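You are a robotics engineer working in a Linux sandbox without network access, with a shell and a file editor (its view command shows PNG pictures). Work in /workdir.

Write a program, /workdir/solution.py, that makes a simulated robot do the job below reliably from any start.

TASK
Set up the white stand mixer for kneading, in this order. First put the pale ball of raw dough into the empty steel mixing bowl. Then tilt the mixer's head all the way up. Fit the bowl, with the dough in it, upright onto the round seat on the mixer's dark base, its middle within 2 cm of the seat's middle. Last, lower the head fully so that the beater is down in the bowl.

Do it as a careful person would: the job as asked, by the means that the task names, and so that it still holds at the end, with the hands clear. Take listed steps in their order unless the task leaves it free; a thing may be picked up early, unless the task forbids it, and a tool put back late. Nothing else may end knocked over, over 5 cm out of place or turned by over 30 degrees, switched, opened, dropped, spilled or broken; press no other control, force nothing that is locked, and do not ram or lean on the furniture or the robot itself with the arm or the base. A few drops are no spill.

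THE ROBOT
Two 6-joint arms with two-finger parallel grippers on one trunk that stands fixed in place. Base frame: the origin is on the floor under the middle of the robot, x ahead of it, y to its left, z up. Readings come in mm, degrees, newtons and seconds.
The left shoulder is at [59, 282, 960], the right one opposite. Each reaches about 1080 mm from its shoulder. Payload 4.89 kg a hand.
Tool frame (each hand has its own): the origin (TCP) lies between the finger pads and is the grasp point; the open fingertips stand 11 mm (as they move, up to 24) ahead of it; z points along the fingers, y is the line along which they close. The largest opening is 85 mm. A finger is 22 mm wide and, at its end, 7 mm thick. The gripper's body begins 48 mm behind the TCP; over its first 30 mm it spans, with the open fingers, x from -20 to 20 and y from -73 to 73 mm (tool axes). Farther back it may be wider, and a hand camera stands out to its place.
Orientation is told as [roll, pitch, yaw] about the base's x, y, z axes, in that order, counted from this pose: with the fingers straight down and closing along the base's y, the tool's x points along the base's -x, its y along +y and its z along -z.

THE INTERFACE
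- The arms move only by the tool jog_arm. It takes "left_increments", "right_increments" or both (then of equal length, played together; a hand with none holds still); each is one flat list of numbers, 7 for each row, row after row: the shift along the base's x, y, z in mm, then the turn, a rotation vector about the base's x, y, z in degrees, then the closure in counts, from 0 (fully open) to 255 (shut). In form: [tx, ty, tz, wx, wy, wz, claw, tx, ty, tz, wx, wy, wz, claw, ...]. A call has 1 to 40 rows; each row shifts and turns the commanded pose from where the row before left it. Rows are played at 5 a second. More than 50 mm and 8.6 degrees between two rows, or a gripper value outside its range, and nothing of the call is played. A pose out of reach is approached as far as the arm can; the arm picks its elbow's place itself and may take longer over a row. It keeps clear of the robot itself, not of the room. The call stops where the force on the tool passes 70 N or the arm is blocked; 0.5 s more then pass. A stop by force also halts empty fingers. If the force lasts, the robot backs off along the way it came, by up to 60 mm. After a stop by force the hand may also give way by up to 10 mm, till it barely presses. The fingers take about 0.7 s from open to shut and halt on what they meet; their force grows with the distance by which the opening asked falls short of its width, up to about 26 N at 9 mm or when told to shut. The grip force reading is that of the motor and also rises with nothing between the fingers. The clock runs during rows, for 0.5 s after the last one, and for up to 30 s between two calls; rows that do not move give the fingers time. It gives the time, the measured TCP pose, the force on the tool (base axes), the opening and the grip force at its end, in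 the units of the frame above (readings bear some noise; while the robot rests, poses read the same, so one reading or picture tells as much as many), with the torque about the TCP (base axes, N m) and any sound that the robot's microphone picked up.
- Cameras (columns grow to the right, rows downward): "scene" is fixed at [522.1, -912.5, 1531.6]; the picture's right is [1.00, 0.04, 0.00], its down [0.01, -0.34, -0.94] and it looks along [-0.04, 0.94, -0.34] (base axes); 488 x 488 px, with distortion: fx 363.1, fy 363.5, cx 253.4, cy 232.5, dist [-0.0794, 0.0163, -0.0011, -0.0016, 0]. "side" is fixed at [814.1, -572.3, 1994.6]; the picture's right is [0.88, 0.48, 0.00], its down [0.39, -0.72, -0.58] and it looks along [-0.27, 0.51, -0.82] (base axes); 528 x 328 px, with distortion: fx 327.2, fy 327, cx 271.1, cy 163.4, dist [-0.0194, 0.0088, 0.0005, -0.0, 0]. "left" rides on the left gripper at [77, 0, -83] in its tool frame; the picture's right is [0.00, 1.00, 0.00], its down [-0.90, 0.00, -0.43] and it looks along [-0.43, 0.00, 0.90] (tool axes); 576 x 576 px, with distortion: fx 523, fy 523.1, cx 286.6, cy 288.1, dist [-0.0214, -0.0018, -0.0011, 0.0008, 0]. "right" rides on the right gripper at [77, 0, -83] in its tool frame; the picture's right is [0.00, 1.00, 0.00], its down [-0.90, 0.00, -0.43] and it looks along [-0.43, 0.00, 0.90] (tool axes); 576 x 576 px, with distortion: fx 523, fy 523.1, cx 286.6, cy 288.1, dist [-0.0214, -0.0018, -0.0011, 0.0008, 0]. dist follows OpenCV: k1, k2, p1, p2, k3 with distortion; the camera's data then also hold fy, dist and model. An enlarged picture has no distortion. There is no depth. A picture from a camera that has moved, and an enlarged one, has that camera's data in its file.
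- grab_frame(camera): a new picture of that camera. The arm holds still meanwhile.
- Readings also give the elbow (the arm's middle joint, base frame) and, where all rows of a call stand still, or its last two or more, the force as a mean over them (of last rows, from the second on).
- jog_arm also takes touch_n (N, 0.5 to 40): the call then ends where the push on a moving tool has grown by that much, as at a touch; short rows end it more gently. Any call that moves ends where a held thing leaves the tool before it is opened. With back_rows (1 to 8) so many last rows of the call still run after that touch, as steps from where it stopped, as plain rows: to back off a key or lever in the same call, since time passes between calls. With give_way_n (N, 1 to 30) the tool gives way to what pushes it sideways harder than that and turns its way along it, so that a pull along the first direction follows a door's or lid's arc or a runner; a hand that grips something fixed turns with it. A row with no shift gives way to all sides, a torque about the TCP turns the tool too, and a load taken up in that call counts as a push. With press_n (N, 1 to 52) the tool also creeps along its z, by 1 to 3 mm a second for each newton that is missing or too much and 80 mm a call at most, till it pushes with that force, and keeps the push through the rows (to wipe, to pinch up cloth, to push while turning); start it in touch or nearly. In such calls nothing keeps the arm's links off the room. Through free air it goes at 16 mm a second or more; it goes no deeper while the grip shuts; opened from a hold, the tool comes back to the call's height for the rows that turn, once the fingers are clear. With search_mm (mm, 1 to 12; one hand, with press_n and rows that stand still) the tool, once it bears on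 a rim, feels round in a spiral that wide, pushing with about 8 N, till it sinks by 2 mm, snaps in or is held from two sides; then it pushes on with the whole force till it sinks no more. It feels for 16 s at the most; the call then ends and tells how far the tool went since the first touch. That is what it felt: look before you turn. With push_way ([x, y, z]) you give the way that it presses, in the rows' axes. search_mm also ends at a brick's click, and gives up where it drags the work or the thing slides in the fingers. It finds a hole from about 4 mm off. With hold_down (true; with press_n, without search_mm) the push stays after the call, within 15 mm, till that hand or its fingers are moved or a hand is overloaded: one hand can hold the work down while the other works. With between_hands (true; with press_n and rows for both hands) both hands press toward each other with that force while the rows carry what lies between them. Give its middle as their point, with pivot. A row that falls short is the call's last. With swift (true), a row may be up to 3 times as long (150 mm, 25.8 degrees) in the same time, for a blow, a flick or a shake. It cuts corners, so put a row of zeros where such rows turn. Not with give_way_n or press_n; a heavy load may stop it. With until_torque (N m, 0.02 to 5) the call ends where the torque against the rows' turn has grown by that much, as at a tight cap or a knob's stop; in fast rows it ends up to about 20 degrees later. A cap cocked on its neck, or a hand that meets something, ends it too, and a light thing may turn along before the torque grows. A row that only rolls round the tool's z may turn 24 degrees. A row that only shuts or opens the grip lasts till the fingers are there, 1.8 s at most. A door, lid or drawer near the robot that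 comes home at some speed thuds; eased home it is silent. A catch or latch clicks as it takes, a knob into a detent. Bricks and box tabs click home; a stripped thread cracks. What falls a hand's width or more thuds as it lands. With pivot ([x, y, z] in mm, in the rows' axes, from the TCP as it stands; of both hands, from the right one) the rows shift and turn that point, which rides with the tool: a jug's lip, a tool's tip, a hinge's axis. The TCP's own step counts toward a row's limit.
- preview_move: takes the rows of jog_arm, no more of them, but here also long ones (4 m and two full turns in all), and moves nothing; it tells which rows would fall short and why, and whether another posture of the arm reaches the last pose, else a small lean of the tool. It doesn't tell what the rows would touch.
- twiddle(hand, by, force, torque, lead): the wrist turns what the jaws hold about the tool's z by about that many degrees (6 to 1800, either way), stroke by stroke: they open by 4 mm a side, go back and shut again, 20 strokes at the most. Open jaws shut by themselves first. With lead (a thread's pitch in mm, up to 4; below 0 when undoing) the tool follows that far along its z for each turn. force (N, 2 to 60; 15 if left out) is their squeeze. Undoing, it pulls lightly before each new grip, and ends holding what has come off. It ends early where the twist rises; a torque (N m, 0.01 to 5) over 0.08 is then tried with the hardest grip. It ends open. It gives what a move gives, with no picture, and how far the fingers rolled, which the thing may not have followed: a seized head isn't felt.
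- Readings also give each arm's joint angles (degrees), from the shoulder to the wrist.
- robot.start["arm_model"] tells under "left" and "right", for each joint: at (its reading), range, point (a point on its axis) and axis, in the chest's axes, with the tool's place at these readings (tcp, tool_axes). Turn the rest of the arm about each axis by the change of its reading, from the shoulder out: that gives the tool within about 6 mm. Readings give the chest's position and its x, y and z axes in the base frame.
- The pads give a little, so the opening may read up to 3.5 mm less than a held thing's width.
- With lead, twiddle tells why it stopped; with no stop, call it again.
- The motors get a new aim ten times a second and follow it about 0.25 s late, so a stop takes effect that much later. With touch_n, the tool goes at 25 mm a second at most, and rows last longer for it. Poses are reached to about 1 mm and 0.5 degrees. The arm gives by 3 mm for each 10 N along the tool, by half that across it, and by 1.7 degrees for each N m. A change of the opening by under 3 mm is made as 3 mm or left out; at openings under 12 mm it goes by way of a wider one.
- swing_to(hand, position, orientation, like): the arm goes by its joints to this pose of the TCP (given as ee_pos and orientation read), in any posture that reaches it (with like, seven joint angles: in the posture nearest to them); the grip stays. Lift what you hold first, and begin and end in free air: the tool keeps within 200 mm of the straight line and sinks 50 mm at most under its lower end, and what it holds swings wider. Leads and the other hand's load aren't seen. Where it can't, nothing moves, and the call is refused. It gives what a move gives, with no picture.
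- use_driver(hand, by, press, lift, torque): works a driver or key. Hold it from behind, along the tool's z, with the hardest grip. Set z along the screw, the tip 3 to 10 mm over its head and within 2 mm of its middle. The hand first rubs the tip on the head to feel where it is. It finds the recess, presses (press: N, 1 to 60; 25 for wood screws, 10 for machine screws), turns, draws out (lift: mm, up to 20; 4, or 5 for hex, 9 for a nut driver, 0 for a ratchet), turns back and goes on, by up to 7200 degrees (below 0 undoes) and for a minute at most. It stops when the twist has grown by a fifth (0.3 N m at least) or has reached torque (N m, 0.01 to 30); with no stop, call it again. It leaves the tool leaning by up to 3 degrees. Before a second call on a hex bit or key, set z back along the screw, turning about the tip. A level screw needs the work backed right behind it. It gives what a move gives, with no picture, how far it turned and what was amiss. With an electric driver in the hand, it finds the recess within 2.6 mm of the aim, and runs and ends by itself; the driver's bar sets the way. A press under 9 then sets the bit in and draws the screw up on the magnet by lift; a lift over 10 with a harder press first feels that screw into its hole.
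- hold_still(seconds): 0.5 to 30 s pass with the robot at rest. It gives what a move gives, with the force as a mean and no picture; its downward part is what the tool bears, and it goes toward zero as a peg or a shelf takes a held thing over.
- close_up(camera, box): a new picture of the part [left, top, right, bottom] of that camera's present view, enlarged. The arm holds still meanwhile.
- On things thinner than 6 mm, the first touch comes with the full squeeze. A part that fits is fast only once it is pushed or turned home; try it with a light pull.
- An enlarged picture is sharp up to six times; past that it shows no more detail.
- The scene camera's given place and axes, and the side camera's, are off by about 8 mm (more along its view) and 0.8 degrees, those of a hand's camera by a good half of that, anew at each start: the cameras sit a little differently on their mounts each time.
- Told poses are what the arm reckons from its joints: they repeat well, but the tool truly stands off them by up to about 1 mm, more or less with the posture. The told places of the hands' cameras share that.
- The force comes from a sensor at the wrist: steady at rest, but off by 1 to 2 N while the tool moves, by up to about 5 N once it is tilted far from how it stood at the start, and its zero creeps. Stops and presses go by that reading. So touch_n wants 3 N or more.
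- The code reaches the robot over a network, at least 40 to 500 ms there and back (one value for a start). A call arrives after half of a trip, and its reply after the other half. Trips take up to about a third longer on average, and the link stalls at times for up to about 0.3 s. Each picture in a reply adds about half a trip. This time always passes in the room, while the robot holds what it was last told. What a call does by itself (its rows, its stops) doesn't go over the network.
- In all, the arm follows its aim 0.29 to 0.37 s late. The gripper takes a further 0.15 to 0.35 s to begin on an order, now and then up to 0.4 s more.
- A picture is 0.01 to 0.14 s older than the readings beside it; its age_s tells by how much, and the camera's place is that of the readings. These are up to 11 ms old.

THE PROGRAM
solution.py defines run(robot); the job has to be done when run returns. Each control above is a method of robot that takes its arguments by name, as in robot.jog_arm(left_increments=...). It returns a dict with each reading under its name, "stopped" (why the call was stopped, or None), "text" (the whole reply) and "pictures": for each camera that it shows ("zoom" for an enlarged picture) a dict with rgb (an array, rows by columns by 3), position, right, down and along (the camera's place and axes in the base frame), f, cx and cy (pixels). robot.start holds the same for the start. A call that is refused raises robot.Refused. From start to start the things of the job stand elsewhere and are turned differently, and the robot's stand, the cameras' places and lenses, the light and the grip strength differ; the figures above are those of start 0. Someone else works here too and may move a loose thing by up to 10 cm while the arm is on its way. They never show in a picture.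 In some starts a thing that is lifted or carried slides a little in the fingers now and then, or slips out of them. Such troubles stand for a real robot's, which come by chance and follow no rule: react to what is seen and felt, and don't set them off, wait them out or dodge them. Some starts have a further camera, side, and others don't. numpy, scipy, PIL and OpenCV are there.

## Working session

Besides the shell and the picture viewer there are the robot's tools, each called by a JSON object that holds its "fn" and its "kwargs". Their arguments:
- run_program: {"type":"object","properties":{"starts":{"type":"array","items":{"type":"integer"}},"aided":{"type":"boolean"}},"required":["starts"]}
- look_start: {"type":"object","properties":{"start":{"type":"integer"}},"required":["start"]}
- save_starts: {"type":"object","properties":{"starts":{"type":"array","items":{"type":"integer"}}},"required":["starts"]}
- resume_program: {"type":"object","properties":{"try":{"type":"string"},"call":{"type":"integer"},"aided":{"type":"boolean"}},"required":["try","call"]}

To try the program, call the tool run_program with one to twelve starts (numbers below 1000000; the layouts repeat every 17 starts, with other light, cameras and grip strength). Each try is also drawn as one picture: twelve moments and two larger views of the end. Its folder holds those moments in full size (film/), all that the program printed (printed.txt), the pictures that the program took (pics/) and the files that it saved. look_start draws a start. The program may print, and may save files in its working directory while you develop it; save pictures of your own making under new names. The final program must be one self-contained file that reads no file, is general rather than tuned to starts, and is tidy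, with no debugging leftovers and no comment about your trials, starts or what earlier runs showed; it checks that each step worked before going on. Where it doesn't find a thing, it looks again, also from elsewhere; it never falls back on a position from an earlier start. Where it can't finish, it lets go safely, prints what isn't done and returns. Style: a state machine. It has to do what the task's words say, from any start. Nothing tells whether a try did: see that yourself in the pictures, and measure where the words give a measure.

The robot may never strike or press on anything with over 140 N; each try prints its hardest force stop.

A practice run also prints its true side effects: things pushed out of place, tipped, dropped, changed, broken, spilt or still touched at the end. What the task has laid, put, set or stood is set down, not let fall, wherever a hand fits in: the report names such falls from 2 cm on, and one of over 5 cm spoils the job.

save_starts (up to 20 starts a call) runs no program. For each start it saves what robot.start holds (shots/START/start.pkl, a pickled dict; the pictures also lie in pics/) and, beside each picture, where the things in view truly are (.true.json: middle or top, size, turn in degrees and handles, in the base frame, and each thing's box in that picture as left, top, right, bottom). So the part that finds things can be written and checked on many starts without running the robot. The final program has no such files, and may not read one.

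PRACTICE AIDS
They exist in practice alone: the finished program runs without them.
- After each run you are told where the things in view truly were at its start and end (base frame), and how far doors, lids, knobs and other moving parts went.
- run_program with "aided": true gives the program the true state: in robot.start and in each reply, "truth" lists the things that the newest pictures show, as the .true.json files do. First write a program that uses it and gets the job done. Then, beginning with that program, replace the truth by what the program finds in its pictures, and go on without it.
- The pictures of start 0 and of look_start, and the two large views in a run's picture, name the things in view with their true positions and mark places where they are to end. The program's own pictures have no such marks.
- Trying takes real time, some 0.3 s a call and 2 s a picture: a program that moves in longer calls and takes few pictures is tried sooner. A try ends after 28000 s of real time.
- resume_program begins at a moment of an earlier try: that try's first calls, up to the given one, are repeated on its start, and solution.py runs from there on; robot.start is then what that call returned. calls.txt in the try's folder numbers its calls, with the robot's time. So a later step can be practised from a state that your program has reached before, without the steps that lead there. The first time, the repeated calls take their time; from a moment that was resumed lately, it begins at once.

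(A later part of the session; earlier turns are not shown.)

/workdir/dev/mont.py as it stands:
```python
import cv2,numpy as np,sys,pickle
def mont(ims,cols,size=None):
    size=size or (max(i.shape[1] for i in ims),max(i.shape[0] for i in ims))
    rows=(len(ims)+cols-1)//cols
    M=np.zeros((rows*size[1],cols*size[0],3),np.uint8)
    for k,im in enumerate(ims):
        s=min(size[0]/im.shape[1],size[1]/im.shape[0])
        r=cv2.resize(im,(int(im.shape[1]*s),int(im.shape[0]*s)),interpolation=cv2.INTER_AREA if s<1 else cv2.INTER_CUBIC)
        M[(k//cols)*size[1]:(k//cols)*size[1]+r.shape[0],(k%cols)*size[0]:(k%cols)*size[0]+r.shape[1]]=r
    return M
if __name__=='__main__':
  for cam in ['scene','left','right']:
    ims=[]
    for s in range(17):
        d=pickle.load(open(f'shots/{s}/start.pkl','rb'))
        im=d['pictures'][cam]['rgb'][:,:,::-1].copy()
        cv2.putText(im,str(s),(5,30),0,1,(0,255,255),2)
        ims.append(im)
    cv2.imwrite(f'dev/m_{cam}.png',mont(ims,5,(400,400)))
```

View /workdir/dev/m_scene.png

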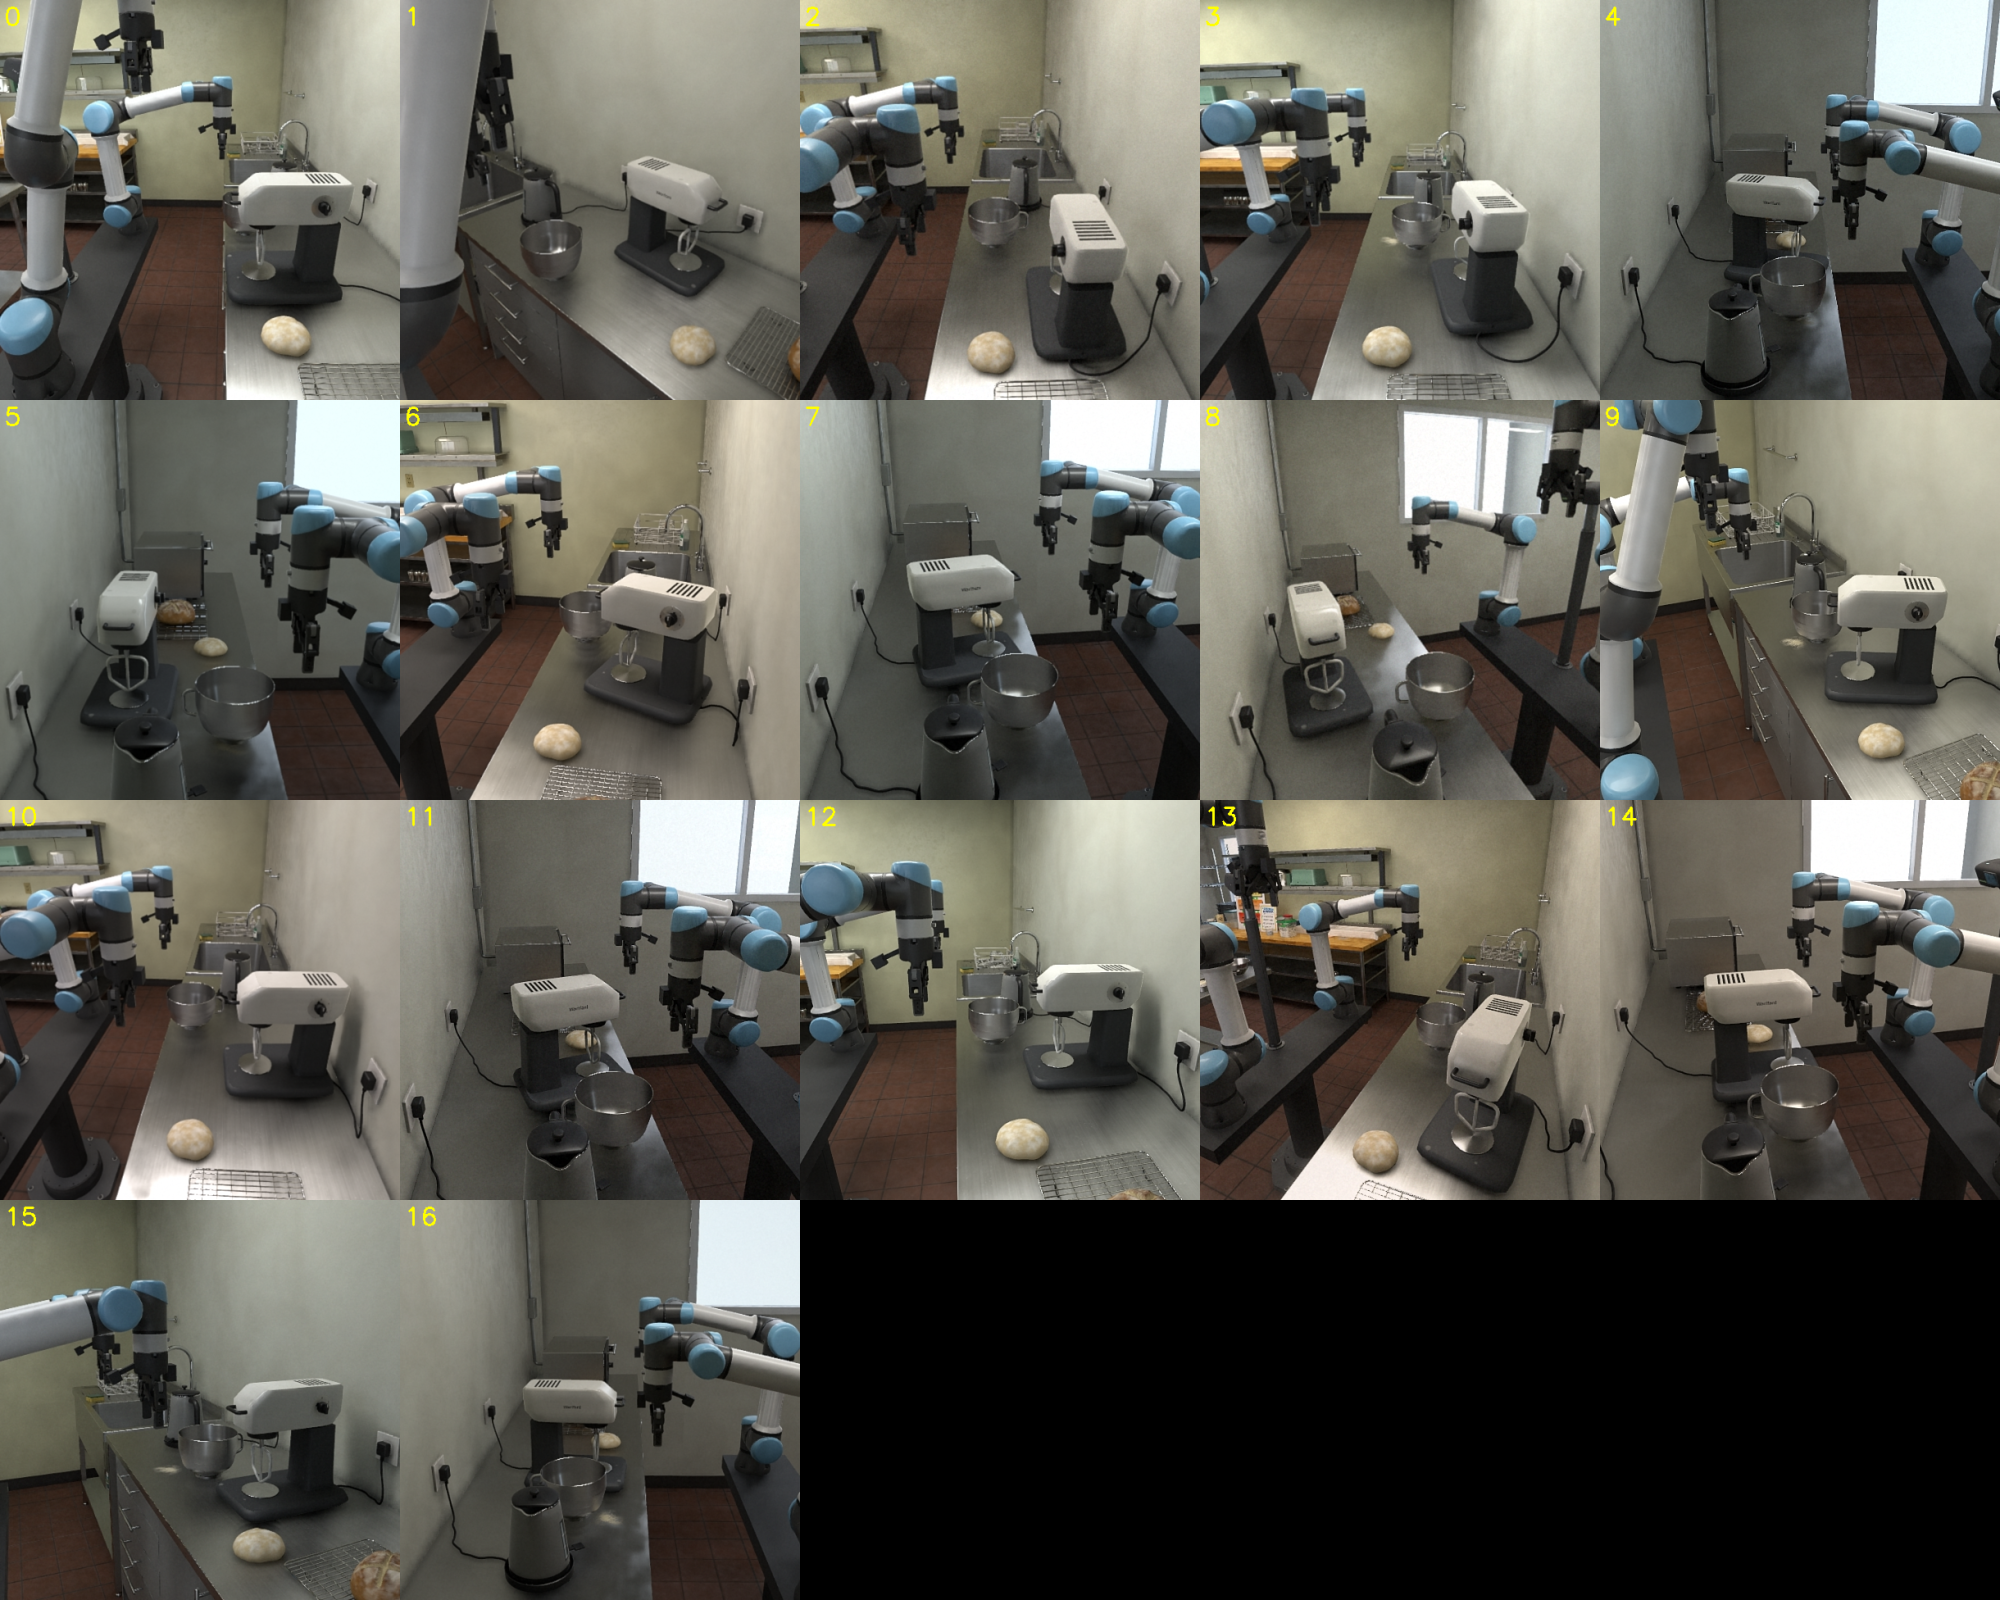

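View /workdir/dev/m_right.png

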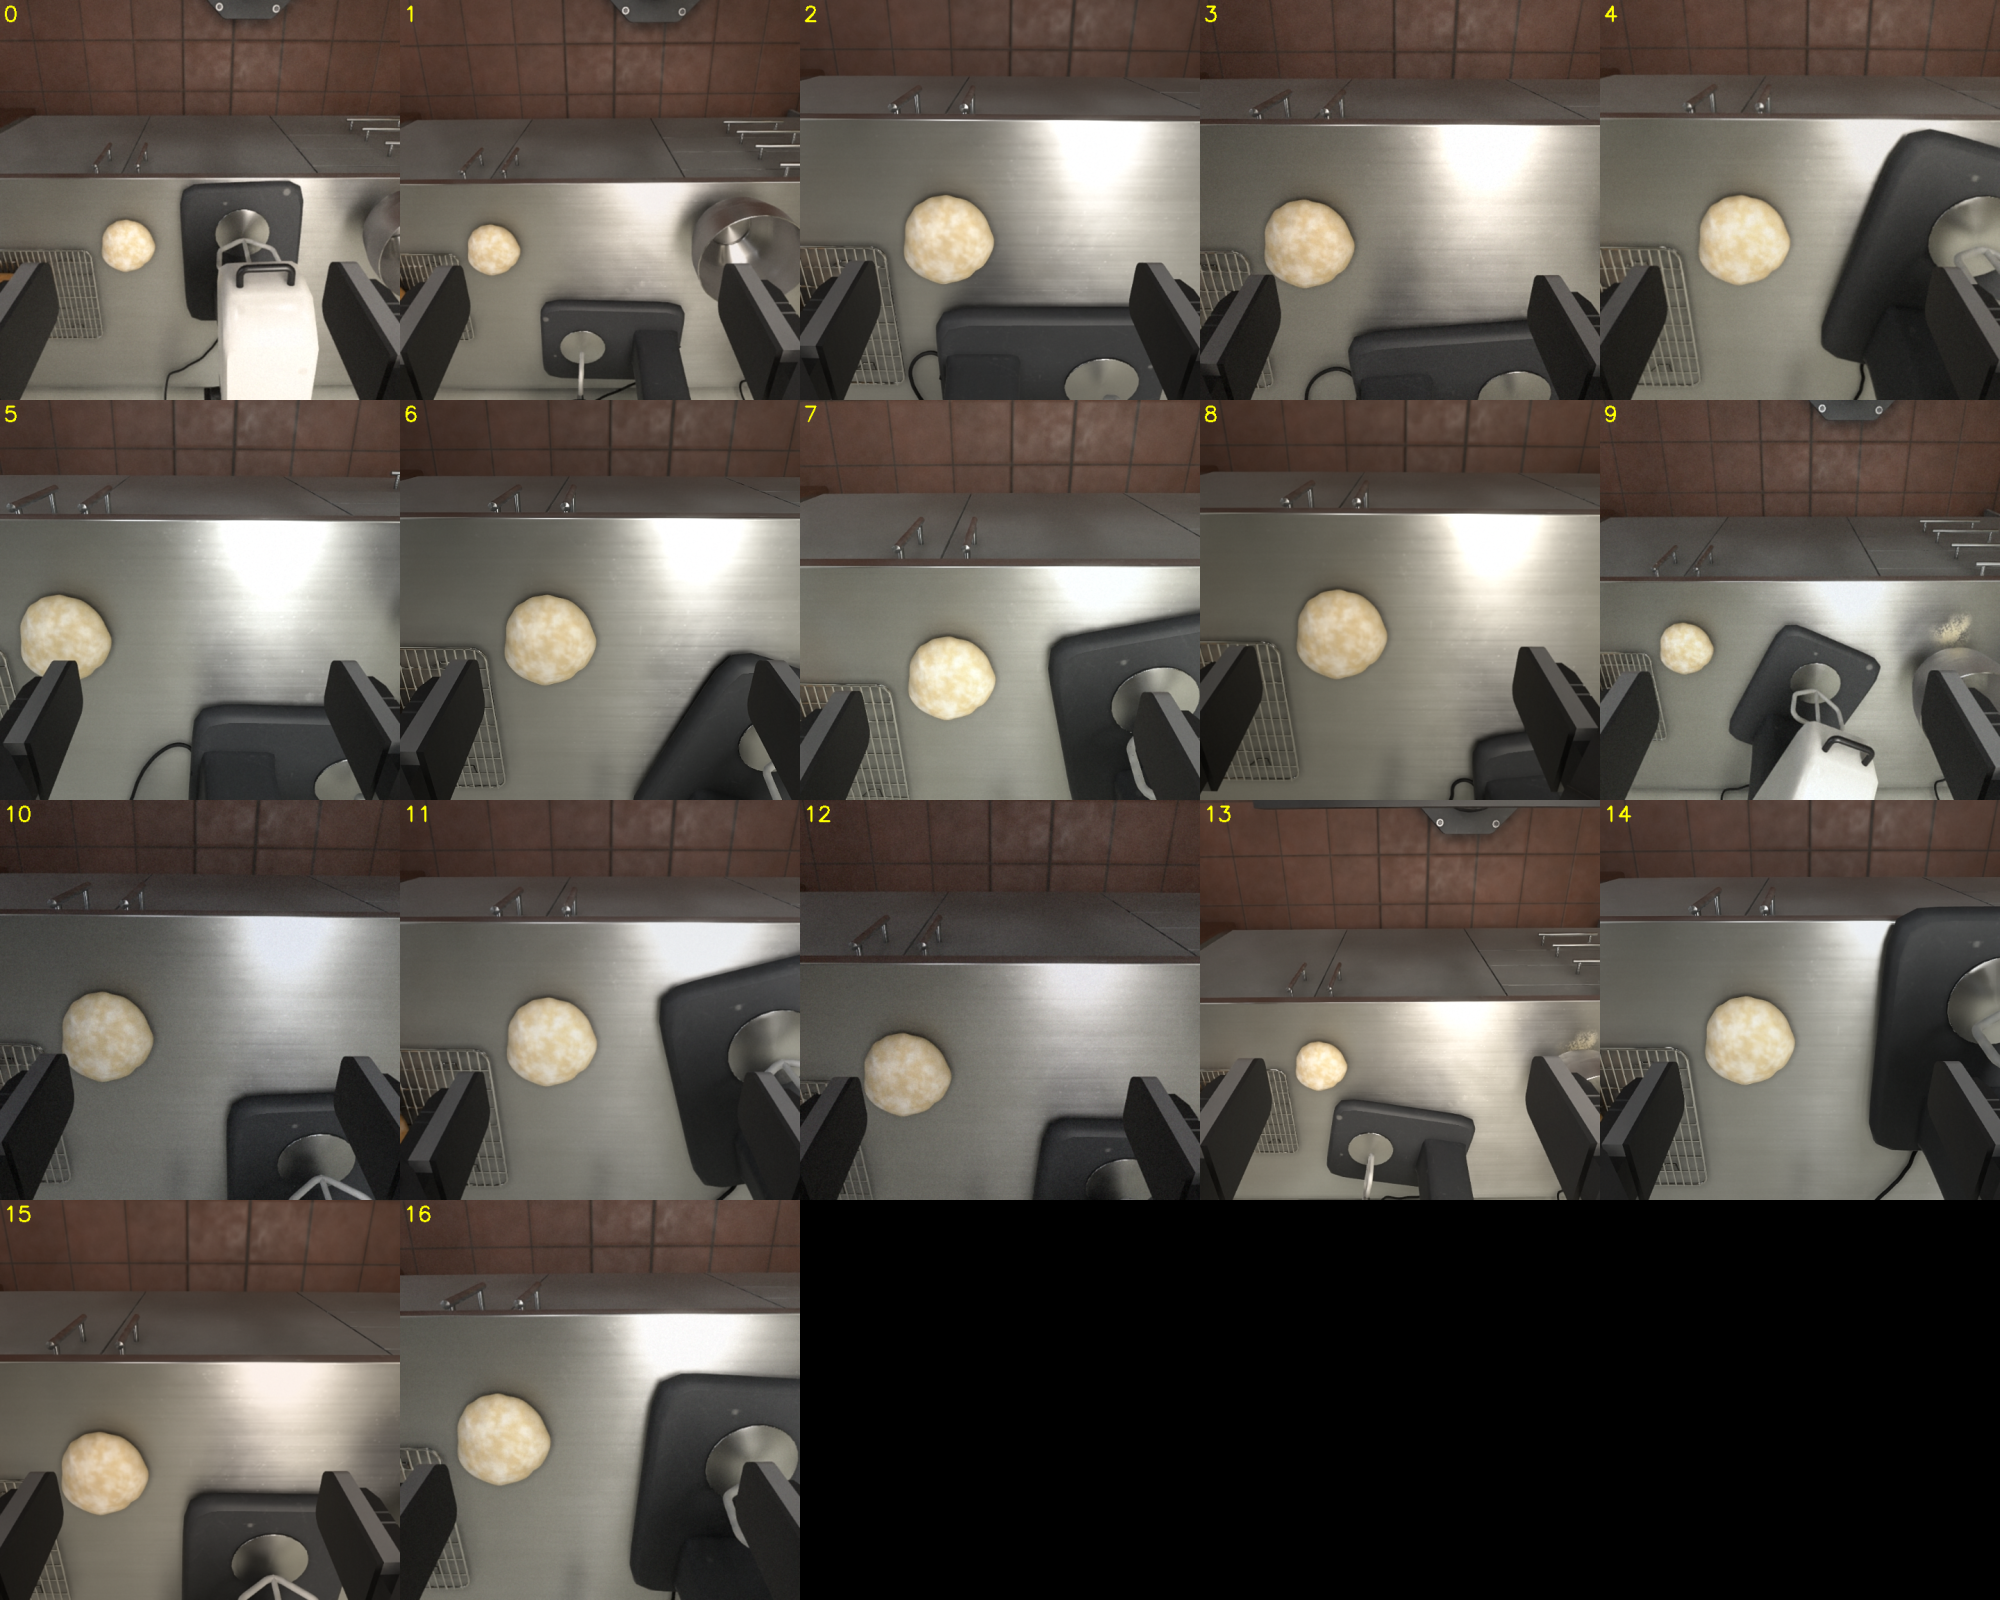

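```bash
cd /workdir; cat > dev/lib.py <<'E'
import math, time, pickle
import numpy as np, cv2
from scipy.spatial.transform import Rotation as Rot
np.set_printoptions(precision=1,suppress=True,linewidth=160)
R0=np.diag([-1.,1.,-1.])
Z=np.array([0,0,1.])
def rv(axis,deg): 
    a=np.asarray(axis,float); return Rot.from_rotvec(a/np.linalg.norm(a)*math.radians(deg)).as_matrix()
def rpy(r,p,y): return Rot.from_euler('xyz',[r,p,y],degrees=True).as_matrix()@R0
def frame(z,y):
    z=np.asarray(z,float);z=z/np.linalg.norm(z);y=np.asarray(y,float);y=y-z*(y@z);y/=np.linalg.norm(y)
    return np.column_stack([np.cross(y,z),y,z])
class Bot:
    def __init__(s,robot):
        s.r=robot; s.last=robot.start; s.claw={h:(0 if robot.start[h+'_finger_gap']>80 else 255) for h in('left','right')}; s.truth={}; s.note(robot.start); s.n=0
    def note(s,rep):
        if 'left_ee_pos' in rep or 'right_ee_pos' in rep: s.last={**s.last,**rep}
        tr=rep.get('truth') or []
        if isinstance(tr,dict): tr=tr.get('things',[])
        for t in tr:
            s.truth[t['name']+('_top' if 'top' in t else '')]=t
        return rep
    def pos(s,h): return np.array(s.last[h+'_ee_pos'],float)
    def rot(s,h): return rpy(*s.last[h+'_orientation'])
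    def rows(s,h,way,step=30,turn=6,claw=None):
        p,R=s.pos(h),s.rot(h); out=[]
        c=s.claw[h] if claw is None else claw
        for q,Q in way:
            q=p if q is None else np.asarray(q,float); Q=R if Q is None else Q
            w=Rot.from_matrix(Q@R.T).as_rotvec(degrees=True)
            n=max(1,math.ceil(np.linalg.norm(q-p)/step),math.ceil(np.linalg.norm(w)/turn))
            out+=[[*((q-p)/n),*(w/n),c]]*n
            p,R=q,Q
        return out
    def play(s,h,rows,**kw):
        for i in range(0,len(rows),40):
            rep=s.note(s.r.jog_arm(**{h+'_increments':[float(x) for r in rows[i:i+40] for x in r]},**kw))
            s.claw[h]=rows[min(i+39,len(rows)-1)][6]
            if rep['stopped']: break
        return rep
    def go(s,h,p=None,R=None,step=30,turn=6,claw=None,**kw):
        return s.play(h,s.rows(h,[(p,R)],step,turn,claw),**kw)
    def by(s,h,d,**kw): return s.go(h,s.pos(h)+np.asarray(d,float),**kw)
    def grip(s,h,c,n=1): return s.play(h,[[0,0,0,0,0,0,c]]*n)
    def show(s,h,tag=''):
        l=s.last
        print(tag,'t',l['time'],'p',l[h+'_ee_pos'],'o',l[h+'_orientation'],'F',l[h+'_ft_force'],'T',l[h+'_ft_torque'],'gap',l[h+'_finger_gap'],'gf',l[h+'_grip_force'],'stop',l['stopped'],l.get('sound',''))
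    def pic(s,cam,name=None):
        p=s.note(s.r.grab_frame(camera=cam))['pictures'][cam]
        if name: cv2.imwrite(name+'.png',p['rgb'][:,:,::-1]); pickle.dump(p,open(name+'.pkl','wb'))
        return p
    def zoom(s,cam,box,name=None):
        p=s.note(s.r.close_up(camera=cam,box=[int(x) for x in box]))['pictures']['zoom']
        if name: cv2.imwrite(name+'.png',p['rgb'][:,:,::-1]); pickle.dump(p,open(name+'.pkl','wb'))
        return p
def proj(p,X):
    d=np.atleast_2d(X)-p['position']; z=d@p['along']; x=d@p['right']/z; y=d@p['down']/z
    k=p.get('dist')
    if k is not None:
        r2=x*x+y*y; g=1+k[0]*r2+k[1]*r2*r2+k[4]*r2**3
        x,y=x*g+2*k[2]*x*y+k[3]*(r2+2*x*x),y*g+k[2]*(r2+2*y*y)+2*k[3]*x*y
    return np.column_stack([p['f']*x+p['cx'],p.get('fy',p['f'])*y+p['cy']])
def zoom_at(b,cam,X,half,name):
    p=b.r.start['pictures'].get(cam) or b.pic(cam)
    u=proj(p,X)[0]; h=half*p['f']/((np.asarray(X)-p['position'])@p['along'])
    H,W=p['rgb'].shape[:2]
    return b.zoom(cam,[max(0,u[0]-h),max(0,u[1]-h),min(W,u[0]+h),min(H,u[1]+h)],name)
E
cat > dev/e1.py <<'E'
def run(robot):
    b=Bot(robot); h='right'
    print(type(robot.start['truth']), str(robot.start['truth'])[:300])
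    zoom_at(b,'scene',[700,-105,1090],260,'z_mixer')
    d=np.array(b.truth['ball of dough']['centre'])
    rep=b.go(h,[d[0]-100,d[1]-30,1450],rpy(0,0,0)); print(rep['text']); print(list(rep.keys()), list(rep['pictures']))
    b.go(h,[d[0],d[1],1100]);b.show(h)
    b.pic(h,'d_above')
    b.go(h,[d[0],d[1],980]);b.show(h)
    for i in range(10):
        b.by(h,[0,0,-5]);b.show(h)
        if abs(b.last['right_ft_force'][2])>25: break
    zoom_at(b,'scene',d+[0,0,40],130,'z_d1')
    for c in (40,80,120,160,200):
        b.grip(h,c);b.show(h,c)
    zoom_at(b,'scene',d+[0,0,40],130,'z_d2')
    for i in range(4):
        b.by(h,[0,0,25],step=10);b.show(h)
    zoom_at(b,'scene',d+[0,0,90],130,'z_d3')
    b.pic(h,'d_held')
    b.note(robot.hold_still(seconds=5)); b.show(h)
    print(b.truth['ball of dough'])
E
cat dev/lib.py dev/e1.py > solution.py
```

```text
(no output)
```

{"fn": "run_program", "kwargs": {"starts": [0], "aided": true}}

```text
start 0: the program ran to its end; ended at 51 s after 29 calls; force stops 0; side effects: dough is still touched; picture: runs/002_start0/film.png
truly, at the start (base frame, mm): ball of dough middle [680.0, -350.0, 929.0]; mixer bowl top [616.0, 219.0, 916.0], turned 0.0 degrees; stand mixer head middle [715.0, -105.0, 1196.0], turned to -0.0 degrees (shut 0.0, open 50.0); mixer bowl middle [634.0, 219.0, 985.0], turned 0.0 degrees; stand mixer middle [704.0, -106.0, 1022.0], turned -88.0 degrees; kettle switch middle [721.0, 433.0, 948.0], turned to 0.0 degrees (shut 0.0, open 14.0); kettle lid middle [819.0, 485.0, 1125.0], turned to -0.0 degrees (shut 0.0, open 82.0); kettle middle [818.0, 457.0, 1024.0], turned -90.0 degrees
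truly, at the end (base frame, mm): ball of dough middle [679.0, -352.0, 1006.0]; mixer bowl top [616.0, 219.0, 916.0], turned 0.0 degrees; stand mixer head middle [715.0, -105.0, 1196.0], turned to -0.0 degrees (shut 0.0, open 50.0); mixer bowl middle [634.0, 219.0, 985.0], turned 0.0 degrees; stand mixer middle [704.0, -106.0, 1022.0], turned -88.0 degrees; stand mixer beater middle [634.0, -109.0, 1041.0], turned to 0.0 degrees (shut 0.0, open 180.0); stand mixer speed dial middle [792.0, -175.0, 1198.0], turned to 0.0 degrees (shut 0.0, open 120.0); cooling rack middle [818.0, -630.0, 919.0], turned -90.0 degrees; stand mixer cord middle [1018.0, -206.0, 940.0]; kettle switch middle [721.0, 433.0, 948.0], turned to 0.0 degrees (shut 0.0, open 14.0); kettle lid middle [819.0, 485.0, 1125.0], turned to -0.0 degrees (shut 0.0, open 82.0); kettle middle [818.0, 457.0, 1024.0], turned -90.0 degrees
truly, parts that move: stand mixer head turns from 0 (shut) to 50 (open) degrees: -0 at the start, -0 to -0 on the way, -0 at the end; kettle switch turns from 0 (shut) to 14 (open) degrees: 0 at the start, 0 to 0 on the way, 0 at the end; kettle lid turns from 0 (shut) to 82 (open) degrees: -0 at the start, -0 to -0 on the way, -0 at the end; stand mixer speed dial turns from 0 (shut) to 120 (open) degrees: 0 at the start, 0 to 0 on the way, 0 at the end; stand mixer beater turns from 0 (shut) to 180 (open) degrees: 0 at the start, 0 to 0 on the way, 0 at the end
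680.2, -350.4, 969.7] o [0.0, -0.1, 0.0] F [0.3, 0.2, -0.6] T [-0.02, 0.05, 0.01] gap 85.2 gf 0.1 stop None 
 t 14.0 p [680.3, -350.4, 964.9] o [0.0, -0.1, 0.0] F [0.0, 0.1, -0.6] T [-0.01, -0.01, 0.01] gap 85.2 gf 0.0 stop None 
 t 15.3 p [680.0, -350.3, 959.9] o [0.0, -0.1, 0.0] F [-0.1, 0.9, -0.4] T [-0.12, -0.02, 0.0] gap 85.2 gf 0.2 stop None 
 t 16.7 p [680.1, -350.4, 955.1] o [0.0, -0.1, 0.0] F [0.6, 0.2, -0.1] T [-0.01, 0.08, 0.02] gap 85.2 gf 0.2 stop None 
 t 18.0 p [680.2, -350.3, 951.1] o [0.1, -0.1, 0.0] F [-0.1, 0.5, 2.5] T [-0.01, -0.02, 0.01] gap 85.2 gf 0.0 stop None 
 t 19.4 p [680.4, -350.3, 947.4] o [0.1, -0.1, 0.0] F [0.6, 0.2, 5.2] T [0.03, 0.1, 0.01] gap 85.2 gf 0.8 stop None 
 t 20.8 p [680.5, -350.3, 943.1] o [0.1, -0.2, -0.1] F [-0.3, -0.5, 7.7] T [0.11, -0.01, 0.0] gap 85.6 gf 0.1 stop None 
 t 22.2 p [680.4, -350.2, 939.7] o [0.1, -0.3, -0.1] F [-0.1, -0.2, 10.8] T [0.08, 0.01, 0.0] gap 85.6 gf 1.0 stop None 
 t 23.6 p [680.3, -350.1, 936.1] o [0.1, -0.3, -0.1] F [0.1, 0.2, 13.4] T [0.05, 0.06, 0.02] gap 85.6 gf 0.7 stop None 
40 t 26.4 p [680.5, -350.5, 937.2] o [0.1, -0.4, -0.1] F [-0.4, 0.1, 15.7] T [-0.02, -0.06, 0.0] gap 74.7 gf 9.4 stop None 
80 t 28.3 p [680.3, -350.3, 938.6] o [0.1, -0.6, -0.1] F [0.1, 0.5, 18.0] T [-0.02, -0.02, 0.0] gap 62.3 gf 11.3 stop None 
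120 t 31.1 p [681.0, -350.0, 939.2] o [0.0, -0.6, -0.1] F [-0.3, 0.7, 21.2] T [-0.07, -0.03, -0.02] gap 49.6 gf 11.9 stop None 
160 t 33.0 p [680.9, -349.9, 940.6] o [-0.1, -0.5, -0.2] F [0.2, 0.4, 22.2] T [0.03, 0.05, -0.01] gap 39.1 gf 17.9 stop None 
200 t 35.1 p [680.9, -349.8, 941.1] o [0.0, -1.0, -0.2] F [0.1, 1.0, 23.7] T [0.01, 0.04, -0.01] gap 29.1 gf 21.9 stop None 
 t 38.2 p [679.7, -350.4, 955.0] o [-0.1, 0.0, -0.2] F [0.4, 0.1, -4.0] T [-0.01, 0.06, -0.01] gap 23.2 gf 13.6 stop None 
 t 39.9 p [679.9, -350.5, 979.4] o [-0.1, 0.0, -0.2] F [-0.1, 0.1, -4.3] T [0.0, -0.01, -0.03] gap 22.3 gf 11.8 stop None 
 t 41.7 p [679.9, -350.7, 1004.8] o [-0.1, 0.0, -0.2] F [0.1, 0.4, -4.0] T [-0.05, 0.02, -0.01] gap 22.0 gf 11.1 stop None 
 t 43.4 p [679.8, -350.7, 1029.3] o [-0.1, 0.0, -0.2] F [0.4, 0.2, -4.1] T [-0.02, 0.05, -0.01] gap 21.7 gf 10.0 stop None 
 t 50.9 p [679.8, -350.7, 1029.2] o [-0.1, 0.0, -0.2] F [0.3, 0.3, -4.1] T [-0.03, 0.03, 0.0] gap 21.1 gf 9.2 stop None 
{'name': 'ball of dough', 'centre': [679.0, -352.0, 1006.0], 'corners': [[621.0, -316.0, 995.0], [607.0, -370.0, 989.0], [739.0, -387.0, 997.0], [749.0, -331.0, 999.0]], 'top_z': 1053.0}
```

```bash
cd /workdir; ls runs/002_start0 runs/002_start0/*/ | head -80; head -c 2500 runs/002_start0/printed.txt; cat runs/002_start0/calls.txt | head -8
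```

```text
runs/002_start0:
calls.txt
d_above.pkl
d_above.png
d_held.pkl
d_held.png
film
film.png
pics
printed.txt
solution.py
z_d1.pkl
z_d1.png
z_d2.pkl
z_d2.png
z_d3.pkl
z_d3.png
z_mixer.pkl
z_mixer.png

runs/002_start0/film/:
00_0s.png
01_7s.png
02_13s.png
03_13s.png
04_18s.png
05_24s.png
06_31s.png
07_38s.png
08_43s.png
09_43s.png
10_51s.png
11_51s.png

runs/002_start0/pics/:
000_left.json
000_left.png
000_right.json
000_right.png
000_scene.json
000_scene.png
000_side.json
000_side.png
001_zoom.json
001_zoom.png
005_right.json
005_right.png
020_zoom.json
020_zoom.png
027_zoom.json
027_zoom.png
034_zoom.json
034_zoom.png
035_right.json
035_right.png
<class 'list'> [{'name': 'ball of dough', 'centre': [680.0, -350.0, 929.0], 'corners': [[684.0, -291.0, 924.0], [618.0, -349.0, 923.0], [695.0, -406.0, 924.0], [741.0, -358.0, 924.0]], 'top_z': 958.0}, {'name': 'mixer bowl', 'top': [616.0, 219.0, 916.0], 'size': [66.0, 66.0], 'yaw': 0.0}, {'name': 'stand mixer hea
time: 3.2
left_ee_pos: [512.7, 281.9, 1229.5]
left_orientation: [0.0, 0.0, 0.0]
left_ft_force: [-0.6, -0.2, 0.3]
left_ft_torque: [0.02, -0.1, 0.01]
left_finger_gap: 85.2
left_grip_force: 0.0
left_joint angles: [0.5, -3.8, 0.0, 80.9, 77.1, 90.0, 0.5]
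left_elbow: [32.1, 413.0, 1384.0]
right_ee_pos: [503.1, -328.2, 1465.0]
right_orientation: [0.1, -0.2, 0.0]
right_ft_force: [0.5, 0.7, -0.3]
right_ft_torque: [-0.09, 0.08, 0.02]
right_finger_gap: 85.2
right_grip_force: 0.1
right_joint angles: [-5.6, 23.4, 0.0, 1.1, 24.7, 89.9, -5.5]
right_elbow: [229.0, -428.9, 1350.1]
right hand out of reach, approached as far as the arm can: row 8 (row 8: joint 3 at its end (1 is at the shoulder); short by 10.0 mm and 0.0 degrees)
right joints allow a turn about the tool's z of: [180.0, -170.0]
chest position: [-0.1, -0.1, 959.8]
chest axes: [[1.0, 0.0, -0.0001], [0.0, 1.0, 0.0], [0.0001, 0.0, 1.0]]
['stopped', 'text', 'time', 'left_ee_pos', 'left_orientation', 'left_ft_force', 'left_ft_torque', 'left_finger_gap', 'left_grip_force', 'left_joint angles', 'left_elbow', 'right_ee_pos', 'right_orientation', 'right_ft_force', 'right_ft_torque', 'right_finger_gap', 'right_grip_force', 'right_joint angles', 'right_elbow', 'right hand out of reach, approached as far as the arm can', "right joints allow a turn about the tool's z of", 'chest position', 'chest axes', 'truth', 'pictures'] []
 t 7.3 p [679.8, -350.2, 1099.5] o [0.0, 0.0, 0.0] F [0.1, 0.4, -0.5] T [-0.06, 0.0, 0.01] gap 85.2 gf 0.1 stop None 
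 t 9.9 p [680.2, -350.3, 979.8] o [0.0, 0.0, 0.0] F [0.2, 0.3, -0.3] T [-0.03, 0.04, 0.01] gap 85.2 gf 0.1 stop None 
 t 11.3 p [679.9, -350.3, 974.8] o [0.0, -0.1, 0.0] F [0.1, 0.6, -0.4] T [-0.08, 0.01, 0.01] gap 85.2 gf 0.0 stop None 
 t 12.7 p [680.2, -350.4, 969.7] o [0.0, -0.1, 0.0] F [0.3, 0.2, -0.6] T [-0.02, 0.05, 0.01] gap 85.2 gf 0.1 stop None 
 t 14.0 p [680.3, -350.4, 964.9] o [0.0, -0.1, 0.0] F [0.0, 0.1, -0.6] T [-0.01, -0.01, 0.01] gap 85.2 gf 0.0 stop None 
 t 15.3 p [680.0, -350.3, 959.9] o [0.0, -0.1, 0.0] F [-0.1, 0.9, -0.4] T [-0.12, -0.02, 0.0] gap 85.2 gf 0.2 stop None 
 t 16.7 p [680.1, -350.4, 955.1] o [0.0, -0.1, 0.0] F [0.6, 0.2, -0.1] T [-0.01, 0.1 0.3 s close_up
2 3.2 s jog_arm
3 7.3 s jog_arm
4 7.7 s grab_frame
5 9.9 s jog_arm
6 11.3 s jog_arm
7 12.7 s jog_arm
8 14.0 s jog_arm
```

View /workdir/runs/002_start0/film.png

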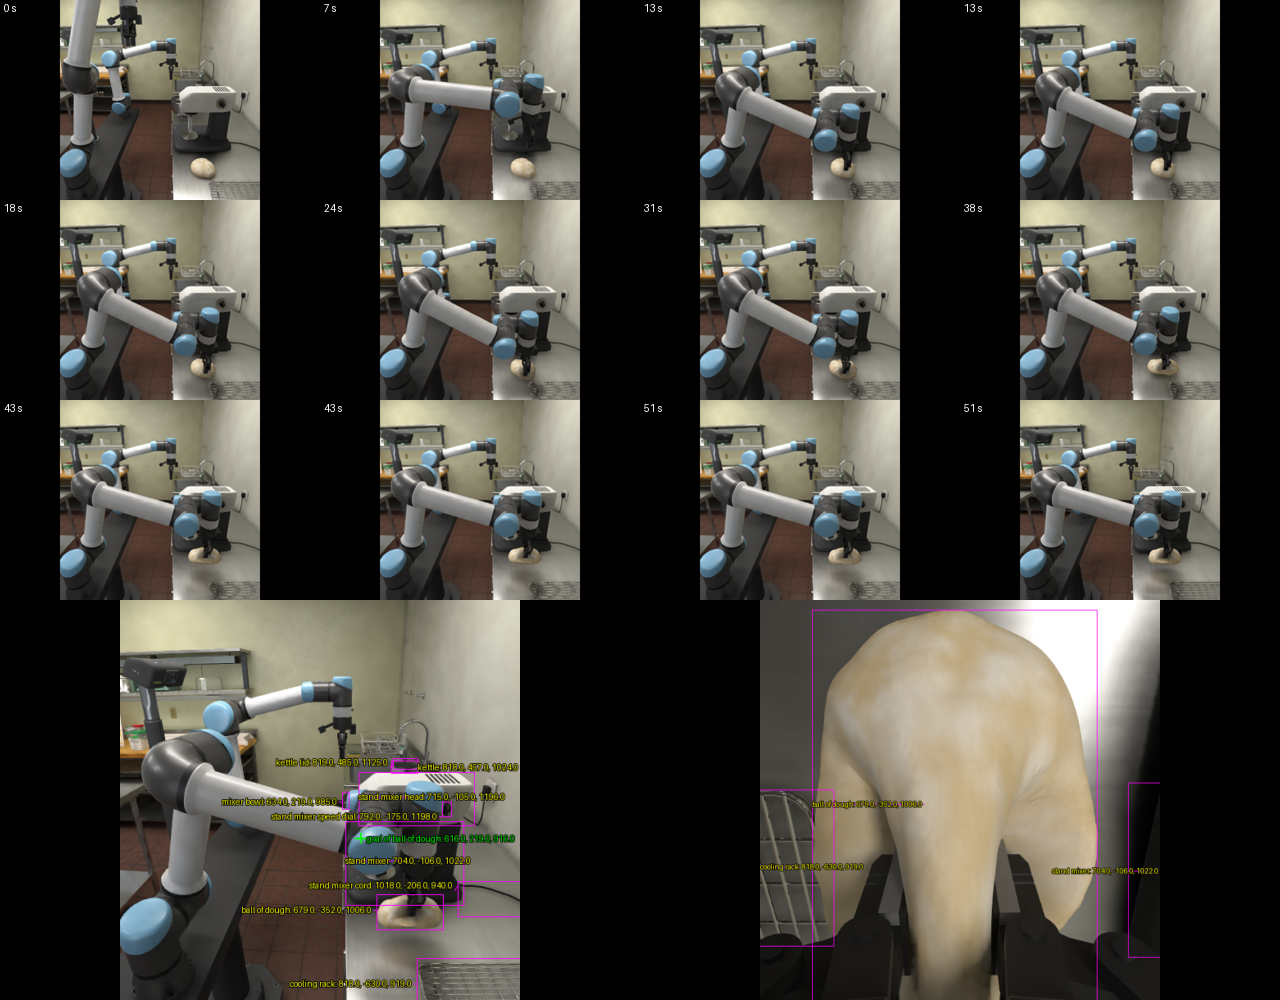

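```bash
cd /workdir; cat > dev/m.py <<'E'
import sys,cv2
sys.path.insert(0,'/workdir/dev')
from mont import mont
import os
out,cols,sz=sys.argv[1],int(sys.argv[2]),int(sys.argv[3])
ims=[]
for f in sys.argv[4:]:
    im=cv2.imread(f); 
    cv2.putText(im,'/'.join(f.split('/')[-2:])[-28:],(5,20),0,0.6*im.shape[1]/500,(0,255,255),1); ims.append(im)
cv2.imwrite(out,mont(ims,cols,(sz,sz)))
E
cd runs/002_start0; python3 ../../dev/m.py /workdir/dev/v.png 3 500 z_mixer.png z_d1.png z_d2.png z_d3.png d_above.png d_held.png; cat pics/001_zoom.json; python3 -c "
import cv2; print(cv2.imread('z_mixer.png').shape)"
```

```text
{"position": [522.1, -912.5, 1531.6], "right": [0.9992, 0.0405, 0.0], "down": [0.0136, -0.3358, -0.9418], "along": [-0.0381, 0.9411, -0.3361], "f": 811.8, "cx": 48.3, "cy": 106.7, "age_s": 0.045}(488, 488, 3)
```

View /workdir/dev/v.png

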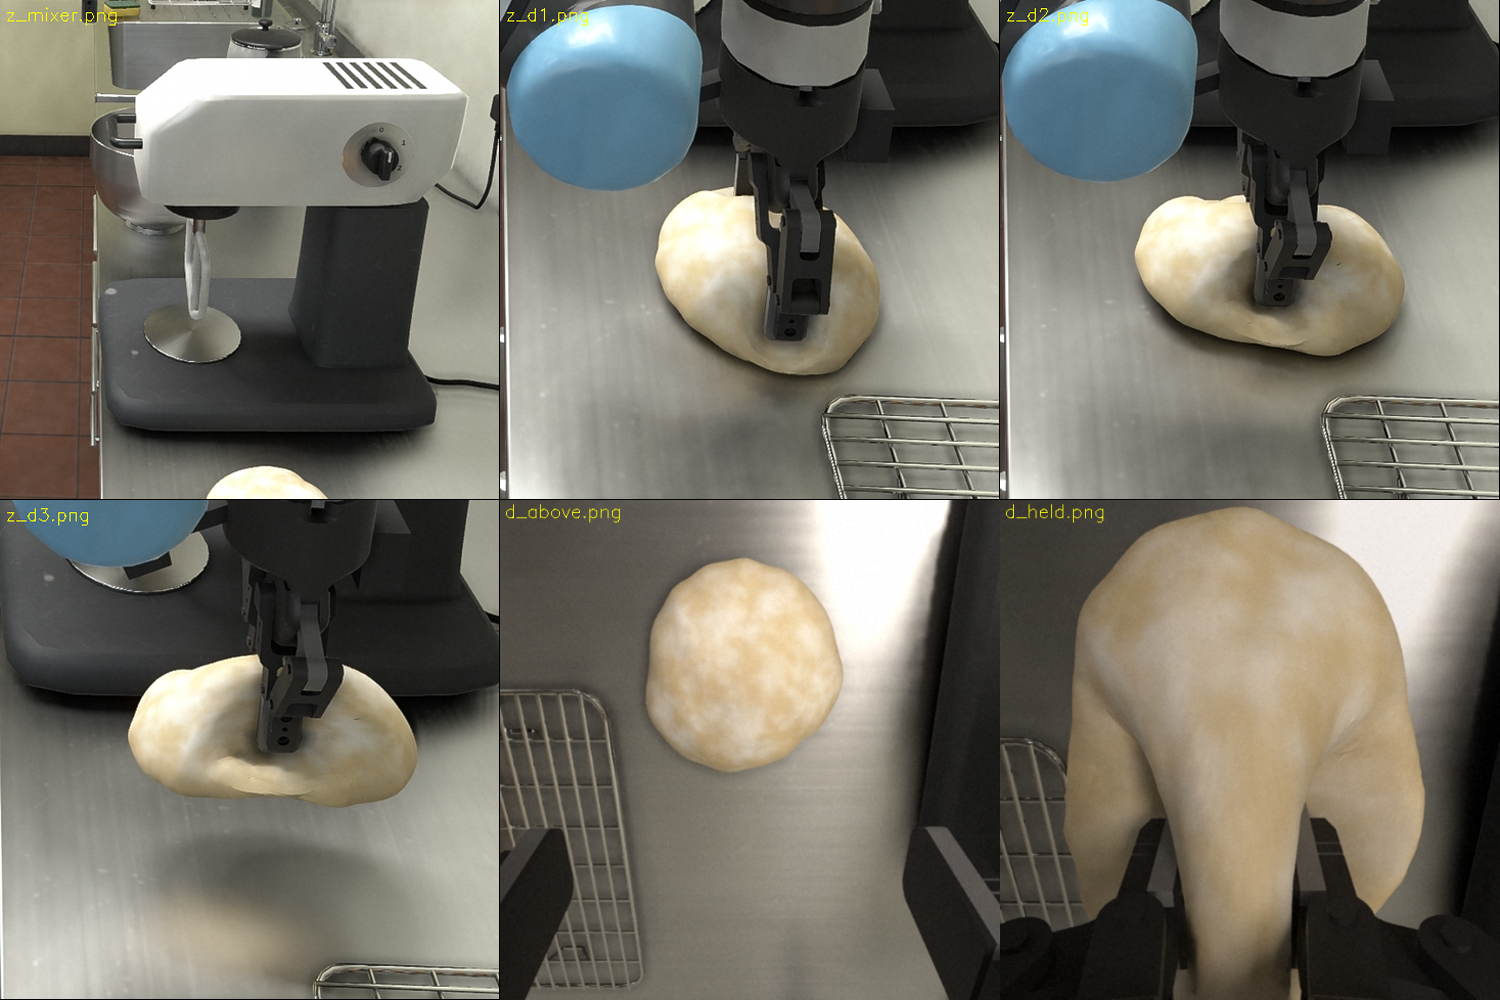

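```bash
cd /workdir; cat >> dev/lib.py <<'E'
def lookpose(campos,target,yaw_up=None):
    "tool pose so that the hand camera sits at campos and looks at target, picture's right level"
    al=np.asarray(target,float)-campos; al/=np.linalg.norm(al)
    rt=np.cross(Z,al) if yaw_up is None else np.asarray(yaw_up,float)
    rt=rt-al*(rt@al); rt/=np.linalg.norm(rt); dn=np.cross(al,rt)
    C=np.column_stack([[0,1,0],[-0.9025,0,-0.4308],[-0.4308,0,0.9025]])
    R=np.column_stack([rt,dn,al])@C.T
    return np.asarray(campos,float)-R@[77,0,-83],R
def mixer_frame(b):
    t=b.truth['stand mixer head']; pv=np.array(t['pivot']); a=np.array(t['axis']); 
    hd=np.array(t['handles'][0]); u=hd-pv; u[2]=0; u/=np.linalg.norm(u)
    return pv,u,np.cross(Z,u)
def zoom_hand(b,h,X,half,name):
    p=b.pic(h,name)
    u=proj(p,X)[0]; hh=half*p['f']/((np.asarray(X)-p['position'])@p['along'])
    return b.zoom(h,[max(0,u[0]-hh),max(0,u[1]-hh),min(576,u[0]+hh),min(576,u[1]+hh)],name+'_z')
E
cat > dev/e2.py <<'E'
def run(robot):
    b=Bot(robot)
    pv,u,v=mixer_frame(b); hd=np.array(b.truth['stand mixer head']['handles'][0])
    bowl=np.array(b.truth['mixer bowl_top']['top'])
    h='left'
    b.go(h,*lookpose(np.array([330,200,1330.]),bowl+[0,0,80]));b.show(h); b.pic(h,'b1')
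    b.go(h,*lookpose(np.array([380,330,1120.]),bowl+[0,0,80]));b.show(h); b.pic(h,'b2')
    b.go(h,*lookpose(np.array([400,300,1550.]),[800,100,1000]));b.show(h); b.pic(h,'m0')
    b.go(h,*lookpose(np.array([620,250,1500.]),[900,-110,1130]));b.show(h); b.pic(h,'m1')
    b.go(h,[480,400,1300],rpy(0,0,0))
    h='right'
    b.go(h,*lookpose(np.array([400,-250,1550.]),[800,-200,1000]));b.show(h); b.pic(h,'m2')
    b.go(h,*lookpose(np.array([650,-130,1520.]),[860,-115,1150]));b.show(h); zoom_hand(b,h,hd,70,'m3')
    b.go(h,*lookpose(np.array([430,-135,1200.]),[860,-115,1100]));b.show(h); zoom_hand(b,h,hd,70,'m4')
    b.go(h,*lookpose(np.array([600,-450,1250.]),[900,-115,1100]));b.show(h); zoom_hand(b,h,hd,70,'m5')
    def tool(pitch): return frame(-u*math.cos(math.radians(pitch))-Z*math.sin(math.radians(pitch)), Z)
    R=tool(25)
    print('R',R)
    b.go(h,[550,-300,1280],rpy(0,-65,0))
    b.go(h,hd-R[:,2]*120,R,claw=130);b.show(h)
    b.pic(h,'h1')
    b.go(h,hd,R,step=10,touch_n=8);b.show(h)
    b.grip(h,255);b.show(h)
    zoom_at(b,'scene',hd,150,'h2')
    for a in (2,5,10,15,20,25,30,35,40,45,48,50,51):
        p=pv+rv(-v,a)@(hd-pv)
        b.go(h,p,step=8);b.show(h,a); b.pic('scene'); print('   ',b.truth['stand mixer head']['now'],b.truth['stand mixer']['centre'])
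    b.grip(h,130);b.show(h)
    b.by(h,-R[:,2]*100);b.show(h)
    zoom_at(b,'scene',pv+u*150+[0,0,50],330,'h3'); print('   ',b.truth['stand mixer head'])
    b.go(h,*lookpose(np.array([480,-400,1400.]),[900,-115,1200]));b.show(h); b.pic(h,'m6')
    b.note(robot.hold_still(seconds=5)); b.pic('scene'); print('   ',b.truth['stand mixer head'])
E
cat dev/lib.py dev/e2.py > solution.py
```

```text
(no output)
```

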